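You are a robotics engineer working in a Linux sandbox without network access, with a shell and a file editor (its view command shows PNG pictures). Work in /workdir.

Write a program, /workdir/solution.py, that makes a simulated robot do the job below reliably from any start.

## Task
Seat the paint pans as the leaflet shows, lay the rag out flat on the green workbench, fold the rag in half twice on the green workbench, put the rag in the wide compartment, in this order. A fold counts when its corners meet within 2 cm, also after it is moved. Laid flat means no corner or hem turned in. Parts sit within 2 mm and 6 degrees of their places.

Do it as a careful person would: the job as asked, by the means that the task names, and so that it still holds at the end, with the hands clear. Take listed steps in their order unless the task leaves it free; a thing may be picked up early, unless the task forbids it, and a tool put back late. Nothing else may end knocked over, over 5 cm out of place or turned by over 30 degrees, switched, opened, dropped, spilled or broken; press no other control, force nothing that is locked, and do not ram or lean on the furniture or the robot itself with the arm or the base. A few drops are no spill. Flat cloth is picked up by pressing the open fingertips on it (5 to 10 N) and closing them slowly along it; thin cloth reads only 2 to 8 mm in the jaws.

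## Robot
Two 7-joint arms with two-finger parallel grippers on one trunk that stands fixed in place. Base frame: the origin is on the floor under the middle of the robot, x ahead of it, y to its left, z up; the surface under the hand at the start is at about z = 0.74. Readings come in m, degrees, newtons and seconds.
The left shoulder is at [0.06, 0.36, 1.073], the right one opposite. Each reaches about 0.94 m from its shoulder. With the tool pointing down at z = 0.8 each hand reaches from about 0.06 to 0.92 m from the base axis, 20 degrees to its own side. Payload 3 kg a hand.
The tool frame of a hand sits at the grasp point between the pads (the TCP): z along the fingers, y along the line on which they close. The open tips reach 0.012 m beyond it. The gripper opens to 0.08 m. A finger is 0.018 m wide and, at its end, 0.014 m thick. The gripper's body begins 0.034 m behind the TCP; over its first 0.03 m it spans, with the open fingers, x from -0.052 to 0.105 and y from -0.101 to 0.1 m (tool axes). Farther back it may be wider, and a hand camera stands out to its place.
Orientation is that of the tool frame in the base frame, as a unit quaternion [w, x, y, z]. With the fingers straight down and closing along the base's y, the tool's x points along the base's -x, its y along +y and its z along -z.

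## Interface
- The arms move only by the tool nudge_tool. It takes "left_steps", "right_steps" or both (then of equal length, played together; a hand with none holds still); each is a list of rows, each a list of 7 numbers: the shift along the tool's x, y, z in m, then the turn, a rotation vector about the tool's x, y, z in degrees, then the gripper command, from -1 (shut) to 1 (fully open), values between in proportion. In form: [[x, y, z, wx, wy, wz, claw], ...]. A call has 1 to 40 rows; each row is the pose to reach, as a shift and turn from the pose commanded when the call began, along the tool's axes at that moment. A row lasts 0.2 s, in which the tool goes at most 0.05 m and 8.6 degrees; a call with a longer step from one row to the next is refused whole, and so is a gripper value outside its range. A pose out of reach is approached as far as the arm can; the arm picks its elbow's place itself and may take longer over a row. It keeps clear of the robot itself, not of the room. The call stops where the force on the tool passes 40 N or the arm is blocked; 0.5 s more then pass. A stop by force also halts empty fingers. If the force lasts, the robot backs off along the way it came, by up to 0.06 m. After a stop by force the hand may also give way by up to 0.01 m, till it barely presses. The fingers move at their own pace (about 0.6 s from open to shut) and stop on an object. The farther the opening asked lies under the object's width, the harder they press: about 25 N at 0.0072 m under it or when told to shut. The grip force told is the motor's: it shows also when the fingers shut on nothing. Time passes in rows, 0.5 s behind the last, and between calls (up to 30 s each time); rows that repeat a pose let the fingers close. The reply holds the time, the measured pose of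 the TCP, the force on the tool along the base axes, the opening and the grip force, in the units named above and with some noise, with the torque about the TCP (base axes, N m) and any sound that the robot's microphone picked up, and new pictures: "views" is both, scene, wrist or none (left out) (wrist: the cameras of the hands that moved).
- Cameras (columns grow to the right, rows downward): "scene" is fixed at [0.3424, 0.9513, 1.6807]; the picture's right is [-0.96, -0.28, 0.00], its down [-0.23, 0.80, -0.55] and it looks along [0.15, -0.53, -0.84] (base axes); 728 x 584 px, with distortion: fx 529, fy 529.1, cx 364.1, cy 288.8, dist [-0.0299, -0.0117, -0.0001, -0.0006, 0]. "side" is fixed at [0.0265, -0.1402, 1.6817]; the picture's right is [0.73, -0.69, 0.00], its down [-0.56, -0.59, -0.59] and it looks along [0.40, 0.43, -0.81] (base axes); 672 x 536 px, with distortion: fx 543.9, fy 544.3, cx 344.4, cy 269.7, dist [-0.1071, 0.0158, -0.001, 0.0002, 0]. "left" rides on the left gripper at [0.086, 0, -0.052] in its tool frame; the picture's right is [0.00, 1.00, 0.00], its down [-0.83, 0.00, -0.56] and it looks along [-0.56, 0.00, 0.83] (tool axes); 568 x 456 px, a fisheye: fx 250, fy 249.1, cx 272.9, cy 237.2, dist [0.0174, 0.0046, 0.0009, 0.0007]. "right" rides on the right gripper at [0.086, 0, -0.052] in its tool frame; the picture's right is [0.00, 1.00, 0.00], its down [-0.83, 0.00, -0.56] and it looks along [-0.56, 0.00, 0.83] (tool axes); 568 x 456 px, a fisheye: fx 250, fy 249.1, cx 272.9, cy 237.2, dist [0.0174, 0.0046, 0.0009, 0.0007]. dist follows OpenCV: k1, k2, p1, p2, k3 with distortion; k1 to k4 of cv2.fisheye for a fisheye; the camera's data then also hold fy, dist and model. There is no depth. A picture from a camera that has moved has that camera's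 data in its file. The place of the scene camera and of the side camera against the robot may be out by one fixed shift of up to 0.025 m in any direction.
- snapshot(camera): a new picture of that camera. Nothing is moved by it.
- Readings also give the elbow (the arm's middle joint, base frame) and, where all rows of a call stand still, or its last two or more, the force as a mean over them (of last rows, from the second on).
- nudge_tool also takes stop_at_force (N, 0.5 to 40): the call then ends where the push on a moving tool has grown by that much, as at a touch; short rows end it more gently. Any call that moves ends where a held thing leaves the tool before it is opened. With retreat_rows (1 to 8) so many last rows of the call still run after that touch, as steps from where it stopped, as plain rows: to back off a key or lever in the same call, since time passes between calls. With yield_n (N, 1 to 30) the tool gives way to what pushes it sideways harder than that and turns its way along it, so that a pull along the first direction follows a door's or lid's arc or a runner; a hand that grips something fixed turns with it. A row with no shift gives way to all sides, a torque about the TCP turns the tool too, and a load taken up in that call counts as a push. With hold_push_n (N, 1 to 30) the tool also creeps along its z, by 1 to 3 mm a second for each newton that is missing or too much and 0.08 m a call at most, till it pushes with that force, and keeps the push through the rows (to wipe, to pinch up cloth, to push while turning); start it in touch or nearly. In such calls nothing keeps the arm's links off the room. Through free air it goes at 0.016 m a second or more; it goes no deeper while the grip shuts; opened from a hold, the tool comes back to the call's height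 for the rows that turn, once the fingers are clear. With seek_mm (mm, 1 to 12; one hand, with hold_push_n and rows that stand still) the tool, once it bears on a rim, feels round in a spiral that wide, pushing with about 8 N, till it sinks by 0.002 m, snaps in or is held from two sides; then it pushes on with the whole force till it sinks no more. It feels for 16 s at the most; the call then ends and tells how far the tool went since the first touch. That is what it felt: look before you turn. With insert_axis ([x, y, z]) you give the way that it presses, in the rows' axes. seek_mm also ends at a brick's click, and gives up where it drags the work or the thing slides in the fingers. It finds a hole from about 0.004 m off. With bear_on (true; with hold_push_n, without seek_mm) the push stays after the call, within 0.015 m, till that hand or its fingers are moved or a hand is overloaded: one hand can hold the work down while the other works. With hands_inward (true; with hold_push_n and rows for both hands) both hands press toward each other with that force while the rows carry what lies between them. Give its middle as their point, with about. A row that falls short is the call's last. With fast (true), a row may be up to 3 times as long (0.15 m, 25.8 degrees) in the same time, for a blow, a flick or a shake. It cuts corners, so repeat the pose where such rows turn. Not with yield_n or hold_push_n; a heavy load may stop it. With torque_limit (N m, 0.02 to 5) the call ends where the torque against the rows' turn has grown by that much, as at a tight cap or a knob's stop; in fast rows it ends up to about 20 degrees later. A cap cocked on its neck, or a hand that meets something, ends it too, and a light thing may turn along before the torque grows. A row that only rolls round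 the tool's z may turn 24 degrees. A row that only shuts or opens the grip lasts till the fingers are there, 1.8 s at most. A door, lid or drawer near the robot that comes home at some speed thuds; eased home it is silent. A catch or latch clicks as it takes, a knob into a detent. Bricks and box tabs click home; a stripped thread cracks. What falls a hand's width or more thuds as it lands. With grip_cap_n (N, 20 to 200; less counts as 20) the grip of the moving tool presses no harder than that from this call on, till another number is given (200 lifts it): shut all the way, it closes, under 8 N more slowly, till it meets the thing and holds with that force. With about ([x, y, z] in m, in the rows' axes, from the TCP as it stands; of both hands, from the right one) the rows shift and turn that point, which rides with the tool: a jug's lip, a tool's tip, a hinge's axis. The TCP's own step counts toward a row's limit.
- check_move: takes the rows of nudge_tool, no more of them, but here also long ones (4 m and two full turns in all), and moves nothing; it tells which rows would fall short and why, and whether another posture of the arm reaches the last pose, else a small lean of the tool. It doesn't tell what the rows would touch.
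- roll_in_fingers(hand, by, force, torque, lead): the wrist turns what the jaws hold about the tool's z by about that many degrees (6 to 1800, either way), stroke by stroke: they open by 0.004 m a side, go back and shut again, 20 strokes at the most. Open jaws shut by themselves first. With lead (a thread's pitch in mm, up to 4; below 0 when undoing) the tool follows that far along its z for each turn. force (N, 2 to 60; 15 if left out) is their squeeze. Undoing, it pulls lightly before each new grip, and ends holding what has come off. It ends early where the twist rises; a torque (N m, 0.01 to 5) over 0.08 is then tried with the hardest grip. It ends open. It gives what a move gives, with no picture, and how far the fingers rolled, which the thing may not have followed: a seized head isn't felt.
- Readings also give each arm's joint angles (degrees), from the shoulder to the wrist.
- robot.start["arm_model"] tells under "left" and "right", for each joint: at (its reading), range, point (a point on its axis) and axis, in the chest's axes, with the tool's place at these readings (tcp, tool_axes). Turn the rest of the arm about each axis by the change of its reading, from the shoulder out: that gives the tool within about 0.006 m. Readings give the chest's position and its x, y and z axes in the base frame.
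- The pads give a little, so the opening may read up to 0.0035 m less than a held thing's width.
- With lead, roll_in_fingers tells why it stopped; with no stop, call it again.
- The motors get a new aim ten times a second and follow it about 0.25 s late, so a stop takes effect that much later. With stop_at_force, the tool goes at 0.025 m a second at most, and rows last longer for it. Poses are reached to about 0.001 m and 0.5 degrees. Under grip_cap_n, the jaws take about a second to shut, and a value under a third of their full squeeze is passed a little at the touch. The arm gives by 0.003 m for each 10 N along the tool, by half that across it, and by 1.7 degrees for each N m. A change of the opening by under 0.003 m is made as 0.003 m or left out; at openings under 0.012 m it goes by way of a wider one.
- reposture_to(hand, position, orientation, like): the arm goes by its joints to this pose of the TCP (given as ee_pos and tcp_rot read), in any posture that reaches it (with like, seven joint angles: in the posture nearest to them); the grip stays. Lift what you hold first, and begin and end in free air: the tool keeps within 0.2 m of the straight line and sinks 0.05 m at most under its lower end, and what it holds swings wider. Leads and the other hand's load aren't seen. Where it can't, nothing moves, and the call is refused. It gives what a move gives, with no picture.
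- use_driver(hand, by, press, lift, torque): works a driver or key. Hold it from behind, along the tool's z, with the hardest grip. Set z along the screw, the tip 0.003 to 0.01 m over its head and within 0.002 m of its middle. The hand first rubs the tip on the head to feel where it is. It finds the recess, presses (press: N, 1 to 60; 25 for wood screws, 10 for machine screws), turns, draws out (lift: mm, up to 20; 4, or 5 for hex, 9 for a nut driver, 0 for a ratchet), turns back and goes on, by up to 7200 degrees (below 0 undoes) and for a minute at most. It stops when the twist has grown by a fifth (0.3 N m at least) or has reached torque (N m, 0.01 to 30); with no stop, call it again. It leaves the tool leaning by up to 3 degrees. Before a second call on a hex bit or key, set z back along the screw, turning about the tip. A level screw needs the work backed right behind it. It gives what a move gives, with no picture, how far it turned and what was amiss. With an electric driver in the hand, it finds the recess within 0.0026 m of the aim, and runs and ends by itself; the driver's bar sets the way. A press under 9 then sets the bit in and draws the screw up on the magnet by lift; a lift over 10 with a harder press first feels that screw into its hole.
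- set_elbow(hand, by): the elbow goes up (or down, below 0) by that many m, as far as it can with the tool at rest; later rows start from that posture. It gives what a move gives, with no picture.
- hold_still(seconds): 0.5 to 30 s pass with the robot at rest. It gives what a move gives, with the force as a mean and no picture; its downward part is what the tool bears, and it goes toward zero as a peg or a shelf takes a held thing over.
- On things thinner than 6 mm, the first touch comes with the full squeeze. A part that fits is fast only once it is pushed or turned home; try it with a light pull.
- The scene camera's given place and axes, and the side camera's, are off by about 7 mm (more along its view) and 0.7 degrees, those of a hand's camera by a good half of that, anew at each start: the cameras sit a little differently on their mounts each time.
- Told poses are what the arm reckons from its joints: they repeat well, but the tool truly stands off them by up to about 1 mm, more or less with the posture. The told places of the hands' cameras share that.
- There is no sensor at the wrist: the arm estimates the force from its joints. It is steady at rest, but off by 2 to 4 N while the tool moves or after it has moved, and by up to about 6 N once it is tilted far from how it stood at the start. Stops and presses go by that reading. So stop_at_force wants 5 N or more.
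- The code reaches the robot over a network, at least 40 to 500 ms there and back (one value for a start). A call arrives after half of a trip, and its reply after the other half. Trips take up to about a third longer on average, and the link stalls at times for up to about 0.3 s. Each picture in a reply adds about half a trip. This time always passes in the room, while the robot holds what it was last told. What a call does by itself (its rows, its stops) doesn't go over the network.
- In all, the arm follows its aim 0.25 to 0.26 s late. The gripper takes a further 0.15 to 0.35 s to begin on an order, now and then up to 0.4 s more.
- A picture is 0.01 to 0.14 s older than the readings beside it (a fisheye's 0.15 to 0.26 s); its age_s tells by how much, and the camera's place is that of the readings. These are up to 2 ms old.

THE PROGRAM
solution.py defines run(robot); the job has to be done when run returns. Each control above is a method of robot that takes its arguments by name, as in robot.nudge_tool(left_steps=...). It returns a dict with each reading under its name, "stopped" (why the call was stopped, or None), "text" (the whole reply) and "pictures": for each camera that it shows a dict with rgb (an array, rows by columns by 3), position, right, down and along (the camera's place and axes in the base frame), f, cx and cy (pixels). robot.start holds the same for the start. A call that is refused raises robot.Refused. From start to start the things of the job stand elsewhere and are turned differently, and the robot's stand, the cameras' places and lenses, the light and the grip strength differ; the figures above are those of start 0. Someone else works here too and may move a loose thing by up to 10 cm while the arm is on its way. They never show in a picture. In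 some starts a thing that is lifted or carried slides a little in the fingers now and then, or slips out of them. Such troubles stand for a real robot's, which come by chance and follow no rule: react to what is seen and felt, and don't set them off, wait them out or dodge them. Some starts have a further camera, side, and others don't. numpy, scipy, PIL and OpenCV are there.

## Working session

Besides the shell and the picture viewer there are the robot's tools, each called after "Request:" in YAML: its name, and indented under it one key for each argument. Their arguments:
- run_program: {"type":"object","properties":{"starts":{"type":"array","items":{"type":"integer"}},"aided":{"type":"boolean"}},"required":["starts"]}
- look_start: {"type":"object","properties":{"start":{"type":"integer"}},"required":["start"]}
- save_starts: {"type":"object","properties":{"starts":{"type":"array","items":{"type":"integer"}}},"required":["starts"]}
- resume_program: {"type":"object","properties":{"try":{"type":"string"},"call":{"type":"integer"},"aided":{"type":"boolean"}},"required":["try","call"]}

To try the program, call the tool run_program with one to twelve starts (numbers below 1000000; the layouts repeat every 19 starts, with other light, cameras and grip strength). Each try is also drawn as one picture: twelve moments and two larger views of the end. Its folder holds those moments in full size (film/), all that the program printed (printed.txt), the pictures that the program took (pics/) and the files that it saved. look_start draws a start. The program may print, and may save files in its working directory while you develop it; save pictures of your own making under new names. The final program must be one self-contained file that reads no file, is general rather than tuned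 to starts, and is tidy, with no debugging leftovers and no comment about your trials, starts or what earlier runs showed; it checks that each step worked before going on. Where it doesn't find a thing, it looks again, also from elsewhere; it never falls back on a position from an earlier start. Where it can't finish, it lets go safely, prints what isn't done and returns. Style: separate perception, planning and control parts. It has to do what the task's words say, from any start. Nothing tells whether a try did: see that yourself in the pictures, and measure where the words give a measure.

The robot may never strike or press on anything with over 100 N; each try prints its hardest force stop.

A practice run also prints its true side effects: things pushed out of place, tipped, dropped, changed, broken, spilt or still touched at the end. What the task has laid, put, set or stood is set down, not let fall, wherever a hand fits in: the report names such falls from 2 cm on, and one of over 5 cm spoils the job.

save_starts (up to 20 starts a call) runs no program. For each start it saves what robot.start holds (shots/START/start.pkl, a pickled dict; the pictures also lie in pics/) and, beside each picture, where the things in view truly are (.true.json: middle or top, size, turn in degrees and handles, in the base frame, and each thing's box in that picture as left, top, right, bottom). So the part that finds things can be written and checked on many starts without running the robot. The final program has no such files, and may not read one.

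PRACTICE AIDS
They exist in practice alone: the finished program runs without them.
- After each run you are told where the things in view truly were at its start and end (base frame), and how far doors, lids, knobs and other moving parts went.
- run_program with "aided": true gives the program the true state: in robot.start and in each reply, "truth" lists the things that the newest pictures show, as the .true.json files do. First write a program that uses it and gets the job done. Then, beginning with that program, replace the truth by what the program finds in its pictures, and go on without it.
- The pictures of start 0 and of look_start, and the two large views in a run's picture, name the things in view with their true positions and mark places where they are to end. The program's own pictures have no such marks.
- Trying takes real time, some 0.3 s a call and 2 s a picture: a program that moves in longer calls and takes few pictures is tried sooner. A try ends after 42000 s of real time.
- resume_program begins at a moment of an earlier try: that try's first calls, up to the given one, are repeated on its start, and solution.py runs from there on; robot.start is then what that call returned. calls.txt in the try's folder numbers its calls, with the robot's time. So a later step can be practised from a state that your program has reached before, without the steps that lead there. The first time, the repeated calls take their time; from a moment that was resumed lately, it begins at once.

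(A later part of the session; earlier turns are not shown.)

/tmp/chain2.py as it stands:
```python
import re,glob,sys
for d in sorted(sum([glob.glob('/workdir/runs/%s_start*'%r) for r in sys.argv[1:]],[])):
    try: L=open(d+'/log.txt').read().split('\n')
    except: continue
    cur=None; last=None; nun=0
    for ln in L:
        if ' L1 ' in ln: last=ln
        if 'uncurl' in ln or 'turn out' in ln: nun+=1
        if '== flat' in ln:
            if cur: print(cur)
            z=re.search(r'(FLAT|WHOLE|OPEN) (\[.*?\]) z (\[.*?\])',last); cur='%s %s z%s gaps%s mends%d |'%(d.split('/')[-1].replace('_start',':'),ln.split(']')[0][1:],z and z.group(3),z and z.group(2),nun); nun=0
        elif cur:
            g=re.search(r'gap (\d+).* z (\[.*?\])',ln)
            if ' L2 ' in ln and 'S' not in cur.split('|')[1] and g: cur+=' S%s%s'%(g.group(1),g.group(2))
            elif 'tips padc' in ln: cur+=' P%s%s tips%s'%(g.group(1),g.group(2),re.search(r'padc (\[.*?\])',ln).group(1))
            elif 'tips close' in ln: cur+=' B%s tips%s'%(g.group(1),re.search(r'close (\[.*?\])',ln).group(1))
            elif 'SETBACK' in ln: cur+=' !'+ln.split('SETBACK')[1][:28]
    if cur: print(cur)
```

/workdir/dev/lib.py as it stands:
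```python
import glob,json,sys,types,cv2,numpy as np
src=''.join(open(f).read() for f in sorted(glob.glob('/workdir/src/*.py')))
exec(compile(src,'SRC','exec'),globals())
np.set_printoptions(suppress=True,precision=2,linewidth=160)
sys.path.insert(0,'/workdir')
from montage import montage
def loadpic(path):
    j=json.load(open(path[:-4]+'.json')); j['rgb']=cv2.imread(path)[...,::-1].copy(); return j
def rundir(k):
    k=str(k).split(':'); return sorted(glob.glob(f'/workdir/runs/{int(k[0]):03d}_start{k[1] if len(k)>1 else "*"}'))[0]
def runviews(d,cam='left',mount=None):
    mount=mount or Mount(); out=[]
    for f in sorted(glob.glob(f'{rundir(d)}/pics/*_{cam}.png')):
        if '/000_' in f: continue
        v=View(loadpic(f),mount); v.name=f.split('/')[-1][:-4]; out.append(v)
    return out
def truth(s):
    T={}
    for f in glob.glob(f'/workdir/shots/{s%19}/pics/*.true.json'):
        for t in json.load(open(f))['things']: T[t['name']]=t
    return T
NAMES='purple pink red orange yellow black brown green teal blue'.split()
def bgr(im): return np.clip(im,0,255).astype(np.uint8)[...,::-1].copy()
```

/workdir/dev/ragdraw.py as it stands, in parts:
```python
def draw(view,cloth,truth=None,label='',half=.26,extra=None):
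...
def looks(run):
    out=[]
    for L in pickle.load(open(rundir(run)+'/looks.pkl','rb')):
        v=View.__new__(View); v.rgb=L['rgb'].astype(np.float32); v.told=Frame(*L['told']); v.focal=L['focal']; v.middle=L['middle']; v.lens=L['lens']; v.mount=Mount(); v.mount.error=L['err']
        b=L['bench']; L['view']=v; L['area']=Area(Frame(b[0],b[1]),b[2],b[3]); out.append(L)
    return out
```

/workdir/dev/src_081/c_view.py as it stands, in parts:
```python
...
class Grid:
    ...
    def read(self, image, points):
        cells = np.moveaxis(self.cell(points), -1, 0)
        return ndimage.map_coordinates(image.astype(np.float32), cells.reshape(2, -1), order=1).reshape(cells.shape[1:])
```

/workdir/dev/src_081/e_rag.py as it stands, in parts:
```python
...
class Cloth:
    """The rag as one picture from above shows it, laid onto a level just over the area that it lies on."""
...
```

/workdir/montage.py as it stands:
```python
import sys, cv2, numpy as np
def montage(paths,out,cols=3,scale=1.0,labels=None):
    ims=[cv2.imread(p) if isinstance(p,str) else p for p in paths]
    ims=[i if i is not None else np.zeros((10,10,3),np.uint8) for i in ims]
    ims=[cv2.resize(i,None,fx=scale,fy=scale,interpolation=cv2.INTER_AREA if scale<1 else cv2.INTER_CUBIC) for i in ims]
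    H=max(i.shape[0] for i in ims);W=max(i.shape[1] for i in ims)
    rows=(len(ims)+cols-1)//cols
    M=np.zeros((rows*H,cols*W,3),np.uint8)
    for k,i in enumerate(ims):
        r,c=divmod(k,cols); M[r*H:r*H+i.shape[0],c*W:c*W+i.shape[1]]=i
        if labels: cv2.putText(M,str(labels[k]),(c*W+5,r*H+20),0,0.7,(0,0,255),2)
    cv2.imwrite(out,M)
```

Request:
run_program:
  starts: [106,117,114,119,120,121,122,123,124,125,126,127]
  aided: true

```text
start 106: the program ran to its end; ended at 880 s after 410 calls; force stops 0; side effects: none; picture: runs/084_start106/film.png
truly, at the start (base frame, m): yellow paint pan middle [0.416, 0.613, 0.756], turned -150.0 degrees; orange paint pan middle [0.329, 0.762, 0.756], turned 90.0 degrees; red paint pan middle [0.408, 0.466, 0.756], turned 0.0 degrees; pink paint pan middle [0.345, 0.384, 0.756], turned 2.0 degrees; purple paint pan middle [0.345, 0.712, 0.756], turned -3.0 degrees; blue paint pan middle [0.408, 0.384, 0.756], turned 3.0 degrees; teal paint pan middle [0.4, 0.536, 0.756], turned 23.0 degrees; green paint pan middle [0.345, 0.466, 0.756], turned -1.0 degrees; brown paint pan middle [0.311, 0.554, 0.754], turned 61.0 degrees; black paint pan middle [0.356, 0.628, 0.756], turned -94.0 degrees; rag middle [0.589, 0.05, 0.765], its own corners [[0.624, 0.074, 0.741], [0.547, 0.141, 0.748], [0.611, 0.038, 0.792], [0.593, -0.097, 0.741]], 24% lying open; green workbench top [0.707, 0.518, 0.74], turned 90.0 degrees; wide compartment top [0.577, 0.641, 0.755], turned 90.0 degrees; paint board middle [0.515, 0.548, 0.75], turned -90.0 degrees; sketch box middle [0.577, 0.548, 0.761], turned -90.0 degrees
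truly, at the end (base frame, m): yellow paint pan middle [0.416, 0.613, 0.756], turned -150.0 degrees; orange paint pan middle [0.329, 0.762, 0.756], turned 90.0 degrees; red paint pan middle [0.408, 0.466, 0.756], turned 0.0 degrees; pink paint pan middle [0.345, 0.384, 0.756], turned 2.0 degrees; purple paint pan middle [0.345, 0.712, 0.756], turned -3.0 degrees; blue paint pan middle [0.408, 0.384, 0.756], turned 3.0 degrees; teal paint pan middle [0.4, 0.536, 0.756], turned 23.0 degrees; green paint pan middle [0.345, 0.466, 0.756], turned -1.0 degrees; brown paint pan middle [0.311, 0.554, 0.754], turned 61.0 degrees; black paint pan middle [0.356, 0.628, 0.756], turned -94.0 degrees; rag middle [0.63, 0.009, 0.743], its own corners [[0.557, 0.165, 0.746], [0.556, -0.142, 0.754], [0.558, -0.146, 0.741], [0.56, 0.168, 0.746]], 49% lying open; green workbench top [0.707, 0.518, 0.74], turned 90.0 degrees; wide compartment top [0.577, 0.641, 0.755], turned 90.0 degrees
Setback: the corners of the folded rag do not meet.
Setback: a corner stands up that the second fold would tuck in.

start 117: the program ran to its end; ended at 580 s after 216 calls; force stops 0; side effects: none; picture: runs/084_start117/film.png
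truly, at the start (base frame, m): yellow paint pan middle [0.358, 0.63, 0.756], turned 1.0 degrees; orange paint pan middle [0.261, 0.528, 0.754], turned 137.0 degrees; red paint pan middle [0.358, 0.466, 0.756], turned 0.0 degrees; pink paint pan middle [0.258, 0.408, 0.751], turned -179.0 degrees; purple paint pan middle [0.279, 0.675, 0.756], turned 11.0 degrees; blue paint pan middle [0.319, 0.38, 0.756], turned -174.0 degrees; teal paint pan middle [0.346, 0.535, 0.756], turned 19.0 degrees; green paint pan middle [0.295, 0.466, 0.756], turned -1.0 degrees; brown paint pan middle [0.284, 0.591, 0.756], turned 123.0 degrees; black paint pan middle [0.37, 0.746, 0.756], turned -3.0 degrees; rag middle [0.409, 0.065, 0.765], its own corners [[0.459, 0.087, 0.744], [0.407, 0.179, 0.741], [0.473, 0.113, 0.772], [0.418, -0.047, 0.741]], 20% lying open; green workbench top [0.657, 0.518, 0.74], turned 90.0 degrees; wide compartment top [0.527, 0.641, 0.755], turned 90.0 degrees
truly, at the end (base frame, m): yellow paint pan middle [0.358, 0.63, 0.756], turned 1.0 degrees; orange paint pan middle [0.261, 0.528, 0.754], turned 137.0 degrees; red paint pan middle [0.358, 0.466, 0.756], turned 0.0 degrees; pink paint pan middle [0.258, 0.408, 0.751], turned -179.0 degrees; purple paint pan middle [0.279, 0.675, 0.756], turned 11.0 degrees; blue paint pan middle [0.319, 0.38, 0.756], turned -174.0 degrees; teal paint pan middle [0.346, 0.535, 0.756], turned 19.0 degrees; green paint pan middle [0.295, 0.466, 0.756], turned -1.0 degrees; brown paint pan middle [0.284, 0.591, 0.756], turned 123.0 degrees; black paint pan middle [0.37, 0.746, 0.756], turned -3.0 degrees; rag middle [0.531, 0.649, 0.759], its own corners [[0.453, 0.716, 0.757], [0.454, 0.719, 0.756], [0.448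, 0.708, 0.768], [0.446, 0.711, 0.766]], 26% lying open; green workbench top [0.657, 0.518, 0.74], turned 90.0 degrees; wide compartment top [0.527, 0.641, 0.755], turned 90.0 degrees; paint board middle [0.465, 0.548, 0.75], turned -90.0 degrees; sketch box middle [0.527, 0.548, 0.761], turned -90.0 degrees; paint leaflet middle [0.808, 0.439, 0.873], turned -84.0 degrees

start 114: the program ran to its end; ended at 817 s after 282 calls; force stops 0; side effects: none; picture: runs/084_start114/film.png
truly, at the start (base frame, m): yellow paint pan middle [0.408, 0.63, 0.756], turned 1.0 degrees; orange paint pan middle [0.345, 0.548, 0.756], turned 3.0 degrees; red paint pan middle [0.401, 0.475, 0.756], turned 6.0 degrees; pink paint pan middle [0.329, 0.401, 0.756], turned 2.0 degrees; purple paint pan middle [0.328, 0.757, 0.756], turned 31.0 degrees; blue paint pan middle [0.397, 0.383, 0.756], turned 150.0 degrees; teal paint pan middle [0.408, 0.548, 0.756], turned -3.0 degrees; green paint pan middle [0.321, 0.486, 0.756], turned 91.0 degrees; brown paint pan middle [0.306, 0.652, 0.751], turned -180.0 degrees; black paint pan middle [0.417, 0.722, 0.756], turned -11.0 degrees; rag middle [0.475, 0.019, 0.766], its own corners [[0.517, 0.038, 0.741], [0.443, 0.127, 0.742], [0.529, 0.08, 0.78], [0.473, -0.075, 0.741]], 19% lying open; green workbench top [0.707, 0.518, 0.74], turned 90.0 degrees; wide compartment top [0.577, 0.641, 0.755], turned 90.0 degrees; paint board middle [0.515, 0.548, 0.75], turned -90.0 degrees; sketch box middle [0.577, 0.548, 0.761], turned -90.0 degrees; paint leaflet middle [0.845, 0.513, 0.873], turned -91.0 degrees
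truly, at the end (base frame, m): yellow paint pan middle [0.408, 0.63, 0.756], turned 1.0 degrees; orange paint pan middle [0.345, 0.548, 0.756], turned 3.0 degrees; red paint pan middle [0.401, 0.475, 0.756], turned 6.0 degrees; pink paint pan middle [0.329, 0.401, 0.756], turned 2.0 degrees; purple paint pan middle [0.328, 0.757, 0.756], turned 31.0 degrees; blue paint pan middle [0.397, 0.383, 0.756], turned 150.0 degrees; teal paint pan middle [0.408, 0.548, 0.756], turned -3.0 degrees; green paint pan middle [0.321, 0.486, 0.756], turned 91.0 degrees; brown paint pan middle [0.306, 0.652, 0.751], turned -180.0 degrees; black paint pan middle [0.417, 0.722, 0.756], turned -11.0 degrees; rag middle [0.58, 0.647, 0.759], its own corners [[0.496, 0.712, 0.759], [0.5, 0.712, 0.761], [0.503, 0.713, 0.766], [0.498, 0.715, 0.758]], 26% lying open; green workbench top [0.707, 0.518, 0.74], turned 90.0 degrees; wide compartment top [0.577, 0.641, 0.755], turned 90.0 degrees; paint board middle [0.515, 0.548, 0.75], turned -90.0 degrees; sketch box middle [0.577, 0.548, 0.761], turned -90.0 degrees; paint leaflet middle [0.845, 0.513, 0.873], turned -91.0 degrees
Setback: the corners of the folded rag do not meet.

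start 119: the program ran to its end; ended at 785 s after 283 calls; force stops 0; side effects: none; picture: runs/084_start119/film.png
truly, at the start (base frame, m): yellow paint pan middle [0.408, 0.73, 0.756], turned 1.0 degrees; orange paint pan middle [0.361, 0.651, 0.756], turned -3.0 degrees; red paint pan middle [0.408, 0.566, 0.756], turned 0.0 degrees; pink paint pan middle [0.307, 0.489, 0.753], turned 128.0 degrees; purple paint pan middle [0.335, 0.851, 0.756], turned -179.0 degrees; blue paint pan middle [0.408, 0.484, 0.756], turned 3.0 degrees; teal paint pan middle [0.408, 0.648, 0.756], turned -3.0 degrees; green paint pan middle [0.345, 0.566, 0.756], turned -1.0 degrees; brown paint pan middle [0.311, 0.764, 0.753], turned -22.0 degrees; black paint pan middle [0.409, 0.859, 0.756], turned -35.0 degrees; rag middle [0.544, 0.139, 0.765], its own corners [[0.593, 0.138, 0.741], [0.554, 0.255, 0.754], [0.568, 0.145, 0.792], [0.53, 0.005, 0.741]], 23% lying open; green workbench top [0.707, 0.618, 0.74], turned 90.0 degrees; wide compartment top [0.577, 0.742, 0.755], turned 90.0 degrees
truly, at the end (base frame, m): yellow paint pan middle [0.408, 0.73, 0.756], turned 1.0 degrees; orange paint pan middle [0.361, 0.651, 0.756], turned -3.0 degrees; red paint pan middle [0.408, 0.566, 0.756], turned 0.0 degrees; pink paint pan middle [0.307, 0.489, 0.753], turned 128.0 degrees; purple paint pan middle [0.335, 0.851, 0.756], turned -179.0 degrees; blue paint pan middle [0.408, 0.484, 0.756], turned 3.0 degrees; teal paint pan middle [0.408, 0.648, 0.756], turned -3.0 degrees; green paint pan middle [0.345, 0.566, 0.756], turned -1.0 degrees; brown paint pan middle [0.311, 0.764, 0.753], turned -22.0 degrees; black paint pan middle [0.409,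 0.859, 0.756], turned -35.0 degrees; rag middle [0.584, 0.741, 0.759], its own corners [[0.504, 0.804, 0.77], [0.505, 0.812, 0.756], [0.505, 0.808, 0.76], [0.501, 0.809, 0.766]], 27% lying open; green workbench top [0.707, 0.618, 0.74], turned 90.0 degrees; wide compartment top [0.577, 0.742, 0.755], turned 90.0 degrees; paint board middle [0.515, 0.648, 0.75], turned -90.0 degrees; sketch box middle [0.577, 0.648, 0.761], turned -90.0 degrees
Setback: the corners of the folded rag do not meet.

start 120: the program ran to its end; ended at 573 s after 239 calls; force stops 0; side effects: none; picture: runs/084_start120/film.png
truly, at the start (base frame, m): yellow paint pan middle [0.408, 0.652, 0.756], turned -118.0 degrees; orange paint pan middle [0.345, 0.572, 0.756], turned -91.0 degrees; red paint pan middle [0.408, 0.466, 0.756], turned 0.0 degrees; pink paint pan middle [0.345, 0.384, 0.756], turned 2.0 degrees; purple paint pan middle [0.333, 0.75, 0.756], turned 93.0 degrees; blue paint pan middle [0.408, 0.384, 0.756], turned 3.0 degrees; teal paint pan middle [0.408, 0.548, 0.756], turned -3.0 degrees; green paint pan middle [0.307, 0.502, 0.753], turned -48.0 degrees; brown paint pan middle [0.342, 0.646, 0.756], turned 174.0 degrees; black paint pan middle [0.408, 0.712, 0.756], turned -2.0 degrees; rag middle [0.539, 0.048, 0.765], its own corners [[0.583, 0.067, 0.741], [0.523, 0.141, 0.741], [0.597, 0.085, 0.788], [0.565, -0.075, 0.742]], 20% lying open; green workbench top [0.707, 0.518, 0.74], turned 90.0 degrees; wide compartment top [0.577, 0.641, 0.755], turned 90.0 degrees
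truly, at the end (base frame, m): yellow paint pan middle [0.408, 0.652, 0.756], turned -118.0 degrees; orange paint pan middle [0.345, 0.572, 0.756], turned -91.0 degrees; red paint pan middle [0.408, 0.466, 0.756], turned 0.0 degrees; pink paint pan middle [0.345, 0.384, 0.756], turned 2.0 degrees; purple paint pan middle [0.333, 0.75, 0.756], turned 93.0 degrees; blue paint pan middle [0.408, 0.384, 0.756], turned 3.0 degrees; teal paint pan middle [0.408, 0.548, 0.756], turned -3.0 degrees; green paint pan middle [0.307, 0.502, 0.753], turned -48.0 degrees; brown paint pan middle [0.342, 0.646, 0.756], turned 174.0 degrees; black paint pan middle [0.408, 0.712, 0.756], turned -2.0 degrees; rag middle [0.58, 0.65, 0.759], its own corners [[0.495, 0.71, 0.757], [0.494, 0.71, 0.758], [0.495, 0.707, 0.761], [0.498, 0.711, 0.756]], 27% lying open; green workbench top [0.707, 0.518, 0.74], turned 90.0 degrees; wide compartment top [0.577, 0.641, 0.755], turned 90.0 degrees; paint board middle [0.515, 0.548, 0.75], turned -90.0 degrees; sketch box middle [0.577, 0.548, 0.761], turned -90.0 degrees; paint leaflet middle [0.841, 0.523, 0.873], turned -93.0 degrees

start 121: the program ran to its end; ended at 332 s after 124 calls; force stops 0; side effects: none; picture: runs/084_start121/film.png
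truly, at the start (base frame, m): yellow paint pan middle [0.404, 0.643, 0.756], turned 103.0 degrees; orange paint pan middle [0.351, 0.557, 0.756], turned -175.0 degrees; red paint pan middle [0.408, 0.466, 0.756], turned 0.0 degrees; pink paint pan middle [0.345, 0.384, 0.756], turned 2.0 degrees; purple paint pan middle [0.323, 0.745, 0.756], turned 81.0 degrees; blue paint pan middle [0.408, 0.384, 0.756], turned 3.0 degrees; teal paint pan middle [0.408, 0.548, 0.756], turned -3.0 degrees; green paint pan middle [0.345, 0.466, 0.756], turned -1.0 degrees; brown paint pan middle [0.314, 0.685, 0.754], turned -35.0 degrees; black paint pan middle [0.336, 0.614, 0.756], turned -92.0 degrees; rag middle [0.537, 0.063, 0.766], its own corners [[0.587, 0.079, 0.743], [0.516, 0.135, 0.741], [0.585, 0.131, 0.791], [0.545, -0.049, 0.741]], 20% lying open; green workbench top [0.707, 0.518, 0.74], turned 90.0 degrees; wide compartment top [0.577, 0.641, 0.755], turned 90.0 degrees; paint board middle [0.515, 0.548, 0.75], turned -90.0 degrees; sketch box middle [0.577, 0.548, 0.761], turned -90.0 degrees
truly, at the end (base frame, m): yellow paint pan middle [0.404, 0.643, 0.756], turned 103.0 degrees; orange paint pan middle [0.351, 0.557, 0.756], turned -175.0 degrees; red paint pan middle [0.408, 0.466, 0.756], turned 0.0 degrees; pink paint pan middle [0.345, 0.384, 0.756], turned 2.0 degrees; purple paint pan middle [0.323, 0.745, 0.756], turned 81.0 degrees; blue paint pan middle [0.408, 0.384, 0.756], turned 3.0 degrees; teal paint pan middle [0.408, 0.548, 0.756], turned -3.0 degrees; green paint pan middle [0.345, 0.466, 0.756], turned -1.0 degrees; brown paint pan middle [0.314, 0.685, 0.754], turned -35.0 degrees; black paint pan middle [0.336, 0.614, 0.756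], turned -92.0 degrees; rag middle [0.579, 0.645, 0.759], its own corners [[0.5, 0.712, 0.763], [0.5, 0.713, 0.756], [0.508, 0.712, 0.758], [0.494, 0.71, 0.763]], 26% lying open; green workbench top [0.707, 0.518, 0.74], turned 90.0 degrees; wide compartment top [0.577, 0.641, 0.755], turned 90.0 degrees; paint board middle [0.515, 0.548, 0.75], turned -90.0 degrees; sketch box middle [0.577, 0.548, 0.761], turned -90.0 degrees

start 122: the program ran to its end; ended at 1564 s after 562 calls; force stops 0; side effects: none; picture: runs/084_start122/film.png
truly, at the start (base frame, m): yellow paint pan middle [0.36, 0.608, 0.756], turned 86.0 degrees; orange paint pan middle [0.295, 0.498, 0.756], turned 3.0 degrees; red paint pan middle [0.358, 0.416, 0.756], turned 0.0 degrees; pink paint pan middle [0.295, 0.334, 0.756], turned 2.0 degrees; purple paint pan middle [0.261, 0.642, 0.754], turned 108.0 degrees; blue paint pan middle [0.358, 0.334, 0.756], turned 3.0 degrees; teal paint pan middle [0.362, 0.481, 0.756], turned 106.0 degrees; green paint pan middle [0.273, 0.419, 0.756], turned 75.0 degrees; brown paint pan middle [0.272, 0.567, 0.756], turned -100.0 degrees; black paint pan middle [0.294, 0.709, 0.756], turned -126.0 degrees; rag middle [0.52, -0.003, 0.766], its own corners [[0.584, 0.018, 0.749], [0.508, 0.092, 0.75], [0.579, 0.038, 0.804], [0.539, -0.109, 0.741]], 20% lying open; green workbench top [0.657, 0.468, 0.74], turned 90.0 degrees; wide compartment top [0.527, 0.591, 0.755], turned 90.0 degrees
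truly, at the end (base frame, m): yellow paint pan middle [0.36, 0.608, 0.756], turned 86.0 degrees; orange paint pan middle [0.295, 0.498, 0.756], turned 3.0 degrees; red paint pan middle [0.358, 0.416, 0.756], turned 0.0 degrees; pink paint pan middle [0.295, 0.334, 0.756], turned 2.0 degrees; purple paint pan middle [0.261, 0.642, 0.754], turned 108.0 degrees; blue paint pan middle [0.358, 0.334, 0.756], turned 3.0 degrees; teal paint pan middle [0.362, 0.481, 0.756], turned 106.0 degrees; green paint pan middle [0.273, 0.419, 0.756], turned 75.0 degrees; brown paint pan middle [0.272, 0.567, 0.756], turned -100.0 degrees; black paint pan middle [0.294, 0.709, 0.756], turned -126.0 degrees; rag middle [0.561, -0.026, 0.743], its own corners [[0.721, -0.174, 0.745], [0.681, 0.125, 0.752], [0.426, 0.07, 0.741], [0.434, -0.155, 0.741]], 83% lying open; green workbench top [0.657, 0.468, 0.74], turned 90.0 degrees; wide compartment top [0.527, 0.591, 0.755], turned 90.0 degrees; blue t-shirt middle [0.715, -0.379, 0.735], its own corners (two of the hem, then the upper outer ends) [[0.72, -0.298, 0.702], [0.738, -0.374, 0.701], [0.617, -0.395, 0.701], [0.788, -0.318, 0.703]], the middle of its top edge [0.662, -0.471, 0.702], 17% lying open; sketch box middle [0.527, 0.498, 0.761], turned -90.0 degrees; paint board middle [0.465, 0.498, 0.75], turned -90.0 degrees

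start 123: the program ran to its end; ended at 1278 s after 490 calls; force stops 0; side effects: none; picture: runs/084_start123/film.png
truly, at the start (base frame, m): yellow paint pan middle [0.358, 0.68, 0.756], turned 1.0 degrees; orange paint pan middle [0.351, 0.761, 0.756], turned -89.0 degrees; red paint pan middle [0.358, 0.516, 0.756], turned 0.0 degrees; pink paint pan middle [0.295, 0.434, 0.756], turned 2.0 degrees; purple paint pan middle [0.261, 0.806, 0.753], turned -17.0 degrees; blue paint pan middle [0.358, 0.434, 0.756], turned 3.0 degrees; teal paint pan middle [0.343, 0.617, 0.756], turned -92.0 degrees; green paint pan middle [0.294, 0.5, 0.756], turned 37.0 degrees; brown paint pan middle [0.295, 0.68, 0.756], turned 0.0 degrees; black paint pan middle [0.358, 0.817, 0.756], turned -84.0 degrees; rag middle [0.504, 0.161, 0.765], its own corners [[0.563, 0.161, 0.755], [0.488, 0.246, 0.756], [0.531, 0.177, 0.814], [0.497, 0.041, 0.741]], 22% lying open; green workbench top [0.657, 0.568, 0.74], turned 90.0 degrees; wide compartment top [0.527, 0.691, 0.755], turned 90.0 degrees; sketch box middle [0.527, 0.598, 0.761], turned -90.0 degrees; paint board middle [0.465, 0.598, 0.75], turned -90.0 degrees; paint leaflet middle [0.805, 0.569, 0.873], turned -91.0 degrees
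truly, at the end (base frame, m): yellow paint pan middle [0.358, 0.68, 0.756], turned 1.0 degrees; orange paint pan middle [0.351, 0.761, 0.756], turned -89.0 degrees; red paint pan middle [0.358, 0.516, 0.756], turned 0.0 degrees; pink paint pan middle [0.295, 0.434, 0.756], turned 2.0 degrees; purple paint pan middle [0.261, 0.806, 0.753], turned -17.0 degrees; blue paint pan middle [0.358, 0.434, 0.756], turned 3.0 degrees; teal paint pan middle [0.343, 0.617, 0.756], turned -92.0 degrees; green paint pan middle [0.294, 0.5, 0.756], turned 37.0 degrees; brown paint pan middle [0.295, 0.68, 0.756], turned 0.0 degrees; black paint pan middle [0.358, 0.817, 0.756], turned -84.0 degrees; rag middle [0.466, 0.093, 0.744], its own corners [[0.539, 0.174, 0.743], [0.537, 0.17, 0.741], [0.542, 0.158, 0.752], [0.541, 0.168, 0.747]], 27% lying open; green workbench top [0.657, 0.568, 0.74], turned 90.0 degrees; wide compartment top [0.527, 0.691, 0.755], turned 90.0 degrees
Setback: the rag does not lie folded in the compartment.
Setback: the corners of the folded rag do not meet.

start 124: the program ran to its end; ended at 438 s after 165 calls; force stops 0; side effects: none; picture: runs/084_start124/film.png
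truly, at the start (base frame, m): yellow paint pan middle [0.408, 0.63, 0.756], turned 1.0 degrees; orange paint pan middle [0.308, 0.547, 0.753], turned -102.0 degrees; red paint pan middle [0.408, 0.495, 0.756], turned 73.0 degrees; pink paint pan middle [0.345, 0.384, 0.756], turned 2.0 degrees; purple paint pan middle [0.322, 0.702, 0.756], turned 107.0 degrees; blue paint pan middle [0.408, 0.384, 0.756], turned 3.0 degrees; teal paint pan middle [0.414, 0.562, 0.756], turned 133.0 degrees; green paint pan middle [0.329, 0.48, 0.756], turned 100.0 degrees; brown paint pan middle [0.326, 0.618, 0.756], turned 142.0 degrees; black paint pan middle [0.379, 0.737, 0.756], turned 177.0 degrees; rag middle [0.507, 0.028, 0.766], its own corners [[0.549, 0.032, 0.741], [0.5, 0.139, 0.743], [0.57, 0.082, 0.806], [0.477, -0.115, 0.741]], 23% lying open; green workbench top [0.707, 0.518, 0.74], turned 90.0 degrees; wide compartment top [0.577, 0.641, 0.755], turned 90.0 degrees; paint board middle [0.515, 0.548, 0.75], turned -90.0 degrees; sketch box middle [0.577, 0.548, 0.761], turned -90.0 degrees
truly, at the end (base frame, m): yellow paint pan middle [0.408, 0.63, 0.756], turned 1.0 degrees; orange paint pan middle [0.308, 0.547, 0.753], turned -102.0 degrees; red paint pan middle [0.408, 0.495, 0.756], turned 73.0 degrees; pink paint pan middle [0.345, 0.384, 0.756], turned 2.0 degrees; purple paint pan middle [0.322, 0.702, 0.756], turned 107.0 degrees; blue paint pan middle [0.408, 0.384, 0.756], turned 3.0 degrees; teal paint pan middle [0.414, 0.562, 0.756], turned 133.0 degrees; green paint pan middle [0.329, 0.48, 0.756], turned 100.0 degrees; brown paint pan middle [0.326, 0.618, 0.756], turned 142.0 degrees; black paint pan middle [0.379, 0.737, 0.756],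 turned 177.0 degrees; rag middle [0.581, 0.644, 0.761], its own corners [[0.513, 0.715, 0.758], [0.5, 0.708, 0.756], [0.502, 0.711, 0.763], [0.512, 0.715, 0.756]], 25% lying open; green workbench top [0.707, 0.518, 0.74], turned 90.0 degrees; wide compartment top [0.577, 0.641, 0.755], turned 90.0 degrees; paint board middle [0.515, 0.548, 0.75], turned -90.0 degrees; sketch box middle [0.577, 0.548, 0.761], turned -90.0 degrees; paint leaflet middle [0.848, 0.458, 0.873], turned -93.0 degrees

start 125: the program ran to its end; ended at 508 s after 198 calls; force stops 0; side effects: none; picture: runs/084_start125/film.png
truly, at the start (base frame, m): yellow paint pan middle [0.416, 0.613, 0.756], turned -150.0 degrees; orange paint pan middle [0.329, 0.762, 0.756], turned 90.0 degrees; red paint pan middle [0.408, 0.466, 0.756], turned 0.0 degrees; pink paint pan middle [0.345, 0.384, 0.756], turned 2.0 degrees; purple paint pan middle [0.345, 0.712, 0.756], turned -3.0 degrees; blue paint pan middle [0.408, 0.384, 0.756], turned 3.0 degrees; teal paint pan middle [0.4, 0.536, 0.756], turned 23.0 degrees; green paint pan middle [0.345, 0.466, 0.756], turned -1.0 degrees; brown paint pan middle [0.311, 0.554, 0.754], turned 61.0 degrees; black paint pan middle [0.356, 0.628, 0.756], turned -94.0 degrees; rag middle [0.589, 0.05, 0.765], its own corners [[0.624, 0.074, 0.741], [0.547, 0.141, 0.748], [0.611, 0.038, 0.792], [0.593, -0.097, 0.741]], 24% lying open; green workbench top [0.707, 0.518, 0.74], turned 90.0 degrees; wide compartment top [0.577, 0.641, 0.755], turned 90.0 degrees; paint board middle [0.515, 0.548, 0.75], turned -90.0 degrees; sketch box middle [0.577, 0.548, 0.761], turned -90.0 degrees
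truly, at the end (base frame, m): yellow paint pan middle [0.416, 0.613, 0.756], turned -150.0 degrees; orange paint pan middle [0.329, 0.762, 0.756], turned 90.0 degrees; red paint pan middle [0.408, 0.466, 0.756], turned 0.0 degrees; pink paint pan middle [0.345, 0.384, 0.756], turned 2.0 degrees; purple paint pan middle [0.345, 0.712, 0.756], turned -3.0 degrees; blue paint pan middle [0.408, 0.384, 0.756], turned 3.0 degrees; teal paint pan middle [0.4, 0.536, 0.756], turned 23.0 degrees; green paint pan middle [0.345, 0.466, 0.756], turned -1.0 degrees; brown paint pan middle [0.311, 0.554, 0.754], turned 61.0 degrees; black paint pan middle [0.356, 0.628, 0.756], turned -94.0 degrees; rag middle [0.58, 0.65, 0.759], its own corners [[0.501, 0.709, 0.769], [0.495, 0.708, 0.759], [0.499, 0.717, 0.757], [0.5, 0.72, 0.756]], 27% lying open; green workbench top [0.707, 0.518, 0.74], turned 90.0 degrees; wide compartment top [0.577, 0.641, 0.755], turned 90.0 degrees; paint board middle [0.515, 0.548, 0.75], turned -90.0 degrees; sketch box middle [0.577, 0.548, 0.761], turned -90.0 degrees

start 126: the program ran to its end; ended at 411 s after 163 calls; force stops 0; side effects: none; picture: runs/084_start126/film.png
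truly, at the start (base frame, m): yellow paint pan middle [0.351, 0.723, 0.756], turned -44.0 degrees; orange paint pan middle [0.295, 0.648, 0.756], turned 3.0 degrees; red paint pan middle [0.358, 0.566, 0.756], turned 0.0 degrees; pink paint pan middle [0.295, 0.484, 0.756], turned 2.0 degrees; purple paint pan middle [0.254, 0.855, 0.747], turned 180.0 degrees; blue paint pan middle [0.373, 0.497, 0.756], turned 12.0 degrees; teal paint pan middle [0.356, 0.619, 0.756], turned -99.0 degrees; green paint pan middle [0.295, 0.566, 0.756], turned -1.0 degrees; brown paint pan middle [0.261, 0.717, 0.753], turned 37.0 degrees; black paint pan middle [0.328, 0.861, 0.756], turned 180.0 degrees; rag middle [0.463, 0.134, 0.766], its own corners [[0.511, 0.163, 0.745], [0.444, 0.236, 0.741], [0.508, 0.188, 0.777], [0.481, 0.026, 0.741]], 19% lying open; green workbench top [0.657, 0.618, 0.74], turned 90.0 degrees; wide compartment top [0.527, 0.741, 0.755], turned 90.0 degrees; paint board middle [0.465, 0.648, 0.75], turned -90.0 degrees; sketch box middle [0.527, 0.648, 0.761], turned -90.0 degrees
truly, at the end (base frame, m): yellow paint pan middle [0.351, 0.723, 0.756], turned -44.0 degrees; orange paint pan middle [0.295, 0.648, 0.756], turned 3.0 degrees; red paint pan middle [0.358, 0.566, 0.756], turned 0.0 degrees; pink paint pan middle [0.295, 0.484, 0.756], turned 2.0 degrees; purple paint pan middle [0.254, 0.855, 0.747], turned 180.0 degrees; blue paint pan middle [0.373, 0.497, 0.756], turned 12.0 degrees; teal paint pan middle [0.356, 0.619, 0.756], turned -99.0 degrees; green paint pan middle [0.295, 0.566, 0.756], turned -1.0 degrees; brown paint pan middle [0.261, 0.717, 0.753], turned 37.0 degrees; black paint pan middle [0.328, 0.861, 0.756],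 turned 180.0 degrees; rag middle [0.527, 0.751, 0.76], its own corners [[0.443, 0.818, 0.758], [0.446, 0.815, 0.756], [0.448, 0.813, 0.762], [0.444, 0.818, 0.759]], 26% lying open; green workbench top [0.657, 0.618, 0.74], turned 90.0 degrees; wide compartment top [0.527, 0.741, 0.755], turned 90.0 degrees; paint board middle [0.465, 0.648, 0.75], turned -90.0 degrees; sketch box middle [0.527, 0.648, 0.761], turned -90.0 degrees; paint leaflet middle [0.787, 0.564, 0.873], turned -87.0 degrees

start 127: the program ran to its end; ended at 476 s after 197 calls; force stops 0; side effects: none; picture: runs/084_start127/film.png
truly, at the start (base frame, m): yellow paint pan middle [0.358, 0.68, 0.756], turned 1.0 degrees; orange paint pan middle [0.295, 0.598, 0.756], turned 3.0 degrees; red paint pan middle [0.358, 0.516, 0.756], turned 0.0 degrees; pink paint pan middle [0.295, 0.434, 0.756], turned 2.0 degrees; purple paint pan middle [0.293, 0.816, 0.756], turned 74.0 degrees; blue paint pan middle [0.358, 0.434, 0.756], turned 3.0 degrees; teal paint pan middle [0.365, 0.582, 0.756], turned 50.0 degrees; green paint pan middle [0.281, 0.516, 0.756], turned 76.0 degrees; brown paint pan middle [0.249, 0.643, 0.747], turned -179.0 degrees; black paint pan middle [0.358, 0.762, 0.756], turned -2.0 degrees; rag middle [0.483, 0.084, 0.768], its own corners [[0.53, 0.105, 0.743], [0.457, 0.174, 0.741], [0.527, 0.156, 0.792], [0.473, -0.025, 0.741]], 20% lying open; green workbench top [0.657, 0.568, 0.74], turned 90.0 degrees; wide compartment top [0.527, 0.692, 0.755], turned 90.0 degrees
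truly, at the end (base frame, m): yellow paint pan middle [0.358, 0.68, 0.756], turned 1.0 degrees; orange paint pan middle [0.295, 0.598, 0.756], turned 3.0 degrees; red paint pan middle [0.358, 0.516, 0.756], turned 0.0 degrees; pink paint pan middle [0.295, 0.434, 0.756], turned 2.0 degrees; purple paint pan middle [0.293, 0.816, 0.756], turned 74.0 degrees; blue paint pan middle [0.358, 0.434, 0.756], turned 3.0 degrees; teal paint pan middle [0.365, 0.582, 0.756], turned 50.0 degrees; green paint pan middle [0.281, 0.516, 0.756], turned 76.0 degrees; brown paint pan middle [0.249, 0.643, 0.747], turned -179.0 degrees; black paint pan middle [0.358, 0.762, 0.756], turned -2.0 degrees; rag middle [0.533, 0.696, 0.759], its own corners [[0.447, 0.76, 0.757], [0.448, 0.753, 0.759], [0.454, 0.76, 0.756], [0.452, 0.758, 0.756]], 27% lying open; green workbench top [0.657, 0.568, 0.74], turned 90.0 degrees; wide compartment top [0.527, 0.692, 0.755], turned 90.0 degrees; paint board middle [0.465, 0.598, 0.75], turned -90.0 degrees; sketch box middle [0.527, 0.598, 0.761], turned -90.0 degrees; paint leaflet middle [0.777, 0.536, 0.873], turned -89.0 degrees
```

```bash
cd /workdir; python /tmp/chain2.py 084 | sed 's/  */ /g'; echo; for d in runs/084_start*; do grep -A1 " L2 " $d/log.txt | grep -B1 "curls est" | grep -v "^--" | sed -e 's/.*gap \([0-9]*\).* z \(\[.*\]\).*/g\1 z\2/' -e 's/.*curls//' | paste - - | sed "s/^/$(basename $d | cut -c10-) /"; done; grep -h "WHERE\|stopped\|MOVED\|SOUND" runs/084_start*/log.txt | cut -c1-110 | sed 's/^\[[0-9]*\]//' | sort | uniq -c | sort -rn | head
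```

```text
084:106 152 z[1 9 3 1] gaps[3 1 1 3] mends5 | S6[5 1 1 2] P21[ 2 20 1 2] tips[33 13] ! the corners of the folded r
084:106 394 z[ 1 11 2 1] gaps[5 1 1 5] mends8 | S14[ 6 14 1 6] ! a corner stands up that the
084:114 89 z[1 1 1 6] gaps[2 3 0 1] mends0 | S8[2 3 2 1] P24[ 5 1 1 11] tips[32 22] ! the corners of the folded r
084:114 207 z[1 4 1 1] gaps[5 3 1 1] mends0 | S9[3 7 1 2] P9[ 3 4 10 1] tips[4 5] B10 tips[16 8]
084:117 140 z[1 1 1 1] gaps[5 2 7 4] mends4 | S6[3 1 6 4] P16[3 1 8 6] tips[20 19] B17 tips[23 13]
084:119 102 z[7 1 1 1] gaps[3 3 3 5] mends2 | S9[6 4 1 1] P20[1 1 1 5] tips[22 20] ! the corners of the folded r
084:119 205 z[4 1 4 1] gaps[3 4 4 1] mends0 | S6[1 1 6 1] P14[11 1 4 10] tips[11 10] B16 tips[23 10]
084:120 162 z[1 4 1 1] gaps[2 5 3 2] mends2 | S7[3 6 1 2] P8[2 3 6 1] tips[8 7] B7 tips[12 5]
084:121 49 z[1 1 3 1] gaps[2 3 1 5] mends0 | S10[1 1 5 3] P19[7 1 3 5] tips[9 8] B15 tips[9 7]
084:123 172 z[1 4 1 1] gaps[2 2 5 2] mends3 | S9[6 7 1 1] P18[8 3 1 8] tips[15 11] ! the rag does not lie folded
084:123 442 z[1 2 4 1] gaps[3 3 3 3] mends3 | S6[3 1 1 3] P19[ 3 1 12 7] tips[24 21] ! the corners of the folded r
084:124 89 z[1 6 1 1] gaps[4 3 1 5] mends1 | S7[2 8 1 1] P12[2 2 8 1] tips[10 4] B15 tips[10 6]
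084:125 122 z[2 7 1 1] gaps[5 1 5 2] mends3 | S9[1 8 2 1] P14[13 3 2 1] tips[20 9] B17 tips[25 12]
084:126 86 z[1 3 1 3] gaps[0 4 3 4] mends1 | S9[2 1 1 5] P12[2 1 7 4] tips[13 9] B8 tips[13 10]
084:127 120 z[1 1 1 1] gaps[3 4 3 6] mends4 | S6[8 6 4 2] P10[1 4 1 1] tips[14 5] B10 tips[13 7]

106 g6 z[5 1 1 2]	 est [5] true [5]
106 g14 z[ 6 14  1  6]	 est [11] true [14]
114 g8 z[2 3 2 1]	 est [0] true [2]
114 g9 z[3 7 1 2]	 est [5] true [7]
117 g6 z[3 1 6 4]	 est [6] true [6]
119 g9 z[6 4 1 1]	 est [4] true [6]
119 g6 z[1 1 6 1]	 est [2] true [1]
120 g7 z[3 6 1 2]	 est [2] true [6]
121 g10 z[1 1 5 3]	 est [3] true [3]
123 g9 z[6 7 1 1]	 est [5] true [6]
123 g6 z[3 1 1 3]	 est [0] true [3]
124 g7 z[2 8 1 1]	 est [5] true [8]
125 g9 z[1 8 2 1]	 est [5] true [8]
126 g9 z[2 1 1 5]	 est [2] true [5]
127 g6 z[8 6 4 2]	 est [5] true [8]
      2     stopped: in row 2 (right hand): the held thing left the tool; the commanded pose is now the
```

```bash
cd /workdir && for s in 122; do echo "=== $s"; grep -E "look|curls|uncurl|turn out|plan |==|LOST|ONE|False" runs/084_start$s/log.txt | grep -v "L2\|L4" | sed -e 's/ t [0-9]*$//' -e 's/ ears / /' -e 's/L1 size //' | cut -c1-130 | awk '{ if ($0 ~ /look/) printf "\n%s", $0; else { sub(/^\[[0-9]*\] +/, ""); printf " | %s", $0 } }' | cut -c1-170; echo; done; grep -B14 -A3 "does not lie folded" runs/084_start123/log.txt | cut -c1-200
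```

```text
=== 122

[17] look 0 0.21 [192  85 185  64]  open 0.2 0.809  | plan stretch 0.07 out [-1.   0.2]
[34] look 1 0.51 [322 188 280 221]  open 0.51 0.776  | plan hem 0.35 out [-1.   0.2]
[49] look 2 0.57 [271 278 273 275]  open 0.58 0.767  | plan hem 0.48 out [0.2 1. ]
[64] look 3 0.81 [258 310 284 258]  open 0.82 0.765  | plan hem 0.84 out [-1.   0.1]
[79] look 4 0.86 [298 315 301 277]  open 0.85 0.758  | plan hem 0.66 out [1.  0.2]
[94] look 5 0.83 [269 270 318 286]  open 0.84 0.761  | plan hem 0.94 out [-1. -0.]
[110] look 6 0.88 [278 315 302 273]  open 0.87 0.759  | plan hem 0.79 out [1.  0.1]
[125] look 7 0.84 [275 321 297 258]  open 0.83 0.769  | plan hem 0.84 out [-1.   0.1]
[140] look 8 0.89 [255 305 315 302]  open 0.89 0.761  | plan hem 0.84 out [1.  0.2]
[155] look 9 0.85 [279 322 295 251]  open 0.84 0.774  | plan hem 0.61 out [-1.   0.1]
[170] look 10 0.89 [284 316 303 279]  open 0.9 0.759  | plan hem 0.78 out [1.  0.1]
[185] look 11 0.85 [283 319 289 267]  open 0.85 0.761  | plan hem 1.00 out [-1. -0.]
[201] look 12 0.89 [283 314 303 277]  open 0.88 0.758  | plan hem 0.88 out [1.  0.2]
[216] look 13 0.88 [282 314 291 264]  open 0.88 0.761  | plan hem 0.98 out [-1. -0.]
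[231] look 14 0.89 [284 315 303 278]  open 0.89 0.758  | plan hem 0.75 out [1.  0.1]
[246] look 15 0.85 [261 283 317 289]  open 0.86 0.76  | plan hem 0.99 out [-1.  0.]
[261] look 16 0.89 [285 312 301 276]  open 0.89 0.759  | plan hem 0.85 out [1.  0.2]
[276] look 17 0.88 [285 313 295 250]  open 0.88 0.76  | plan hem 0.86 out [-1. -0.]
[292] look 18 0.81 [274 287 293 300]  open 0.8 0.761  | plan hem 0.70 out [1.  0.2]
[307] look 19 0.85 [281 315 279 280]  open 0.85 0.763  | plan hem 1.00 out [-1.  0.]
[322] look 20 0.83 [282 288 289 301]  open 0.83 0.763  | plan hem 0.80 out [1.  0.3]
[337] look 21 0.88 [281 314 292 257]  open 0.88 0.76  | plan hem 0.98 out [-1.  0.]
[352] look 22 0.83 [281 291 286 304]  open 0.83 0.761  | plan hem 0.75 out [1.  0.2]
[367] look 23 0.81 [283 319 258 305]  open 0.8 0.772  | plan hem 0.90 out [-1.   0.1]
[383] look 24 0.82 [284 297 284 299]  open 0.81 0.757  | plan hem 0.80 out [1.  0.3]
[398] look 25 0.88 [280 313 291 265]  open 0.88 0.759  | plan hem 0.90 out [-1. -0.]
[413] look 26 0.83 [257 297 287 304]  open 0.83 0.767  | plan hem 0.73 out [1.  0.2]
[428] look 27 0.87 [283 315 292 265]  open 0.87 0.758  | plan hem 0.91 out [-1. -0.]
[443] look 28 0.86 [281 320 299 274]  open 0.86 0.761  | plan hem 0.75 out [1.  0.1]
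[458] look 29 0.84 [282 324 280 287]  open 0.84 0.768  | plan hem 1.00 out [-1.  0.]
[473] look 30 0.88 [286 318 298 281]  open 0.87 0.757  | plan hem 0.76 out [1.  0.2]
[488] look 31 0.85 [286 321 285 282]  open 0.84 0.765  | plan hem 1.01 out [-1.  0.]
[503] look 32 0.82 [273 287 287 302]  open 0.82 0.767  | plan hem 0.74 out [1.  0.2]
[518] look 33 0.82 [284 281 291 267]  open 0.8 0.767  | plan hem 0.92 out [-1.   0.1]
[533] look 34 0.83 [279 290 284 307]  open 0.83 0.761  | plan hem 0.85 out [1.  0.2]
[548] look 35 0.83 [281 316 274 309]  open 0.83 0.764  | plan hem 0.94 out [-1.  0.]
[562] == UNFINISHED dev cap looks | == DONE gap 261 x [721 681 426 434] y [-174  125   70 -155] z [ 5 12  1  1] top 17

[187]   curls est [5] true [6]
[187]   slide [553 219] [474 140] 1
[189] UNWIND right [16.4, -32.9, 0.1, 158.3, 0.0, 54.5, -13.4]
[198] look 16 L2 size 0.45 [281 160 281 156] cut gap 8 x [538 536 532 536] y [-168  141  137 -169] z [-12   7   1 -14] top 14 t 515
[204]   take True right [ 472 -147] yaw -0.4 lean 35 w 4.1
[206]   arc far 128 span 315 gap 10 x [533 535 531 524] y [-188  125  123 -185] z [11  8  1 13] top 33
[211] look 17 L4 size 0.26 [159 162 157 160]  gap 16 x [542 536 530 536] y [155 148 147 148] z [9 3 1 9] top 25 t 549
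[211]   tamp
[216] look 18 L4 size 0.26 [163 159 161 157]  gap 18 x [544 536 530 538] y [155 148 147 147] z [8 3 1 8] top 24 t 560
[220] == tips padc [15 11] gap 18 x [544 536 530 538] y [155 148 147 147] z [8 3 1 8] top 24
[223]   slide [462  79] [407 -73] -135
[230] look 21 L4 size 0.24 [157 127 146 160] cut gap 19 x [400 404 407 399] y [-187 -175 -170 -177] z [6 2 0 6] top 25 t 598
[235]   take True left [ 406 -146] yaw -1.7 lean 35 w 7.4
[242] == stowed 22 L4 size 0.24 [134 155 159 159]  gap 13 x [459 468 469 466] y [771 762 763 767] z [19 17 16 21] top 37 
[242] == SETBACK the rag does not lie folded in the compartment
[246] == FETCH
[252]   pinch True l [528 690 779] y-0 w13.3  c1@93
[252]   LAY BY ONE ['left']
```

```bash
cd /workdir && cat > /tmp/lk.py <<'E'
exec(open('/workdir/dev/lib.py').read()); exec(open('/workdir/dev/ragdraw.py').read())
ims=[]
for a in sys.argv[3:]:
    run,idx=a.split('/'); Ls=looks(run)
    for i in map(int,idx.split(',')):
        L=Ls[i]; c=Cloth(L['view'],L['area'],max(1,L['layers']))
        ims.append(draw(L['view'],c,L['truth'][0],f'{run}/{i}',.21,[(p,(0,255,0)) for p in L['pinch']]))
montage(ims,'v/a.png',int(sys.argv[1]),float(sys.argv[2]))
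E
python /tmp/lk.py 4 0.95 84:122/4,5,6,7,12,13,14,15,28,29,30,31
```

```text
(no output)
```

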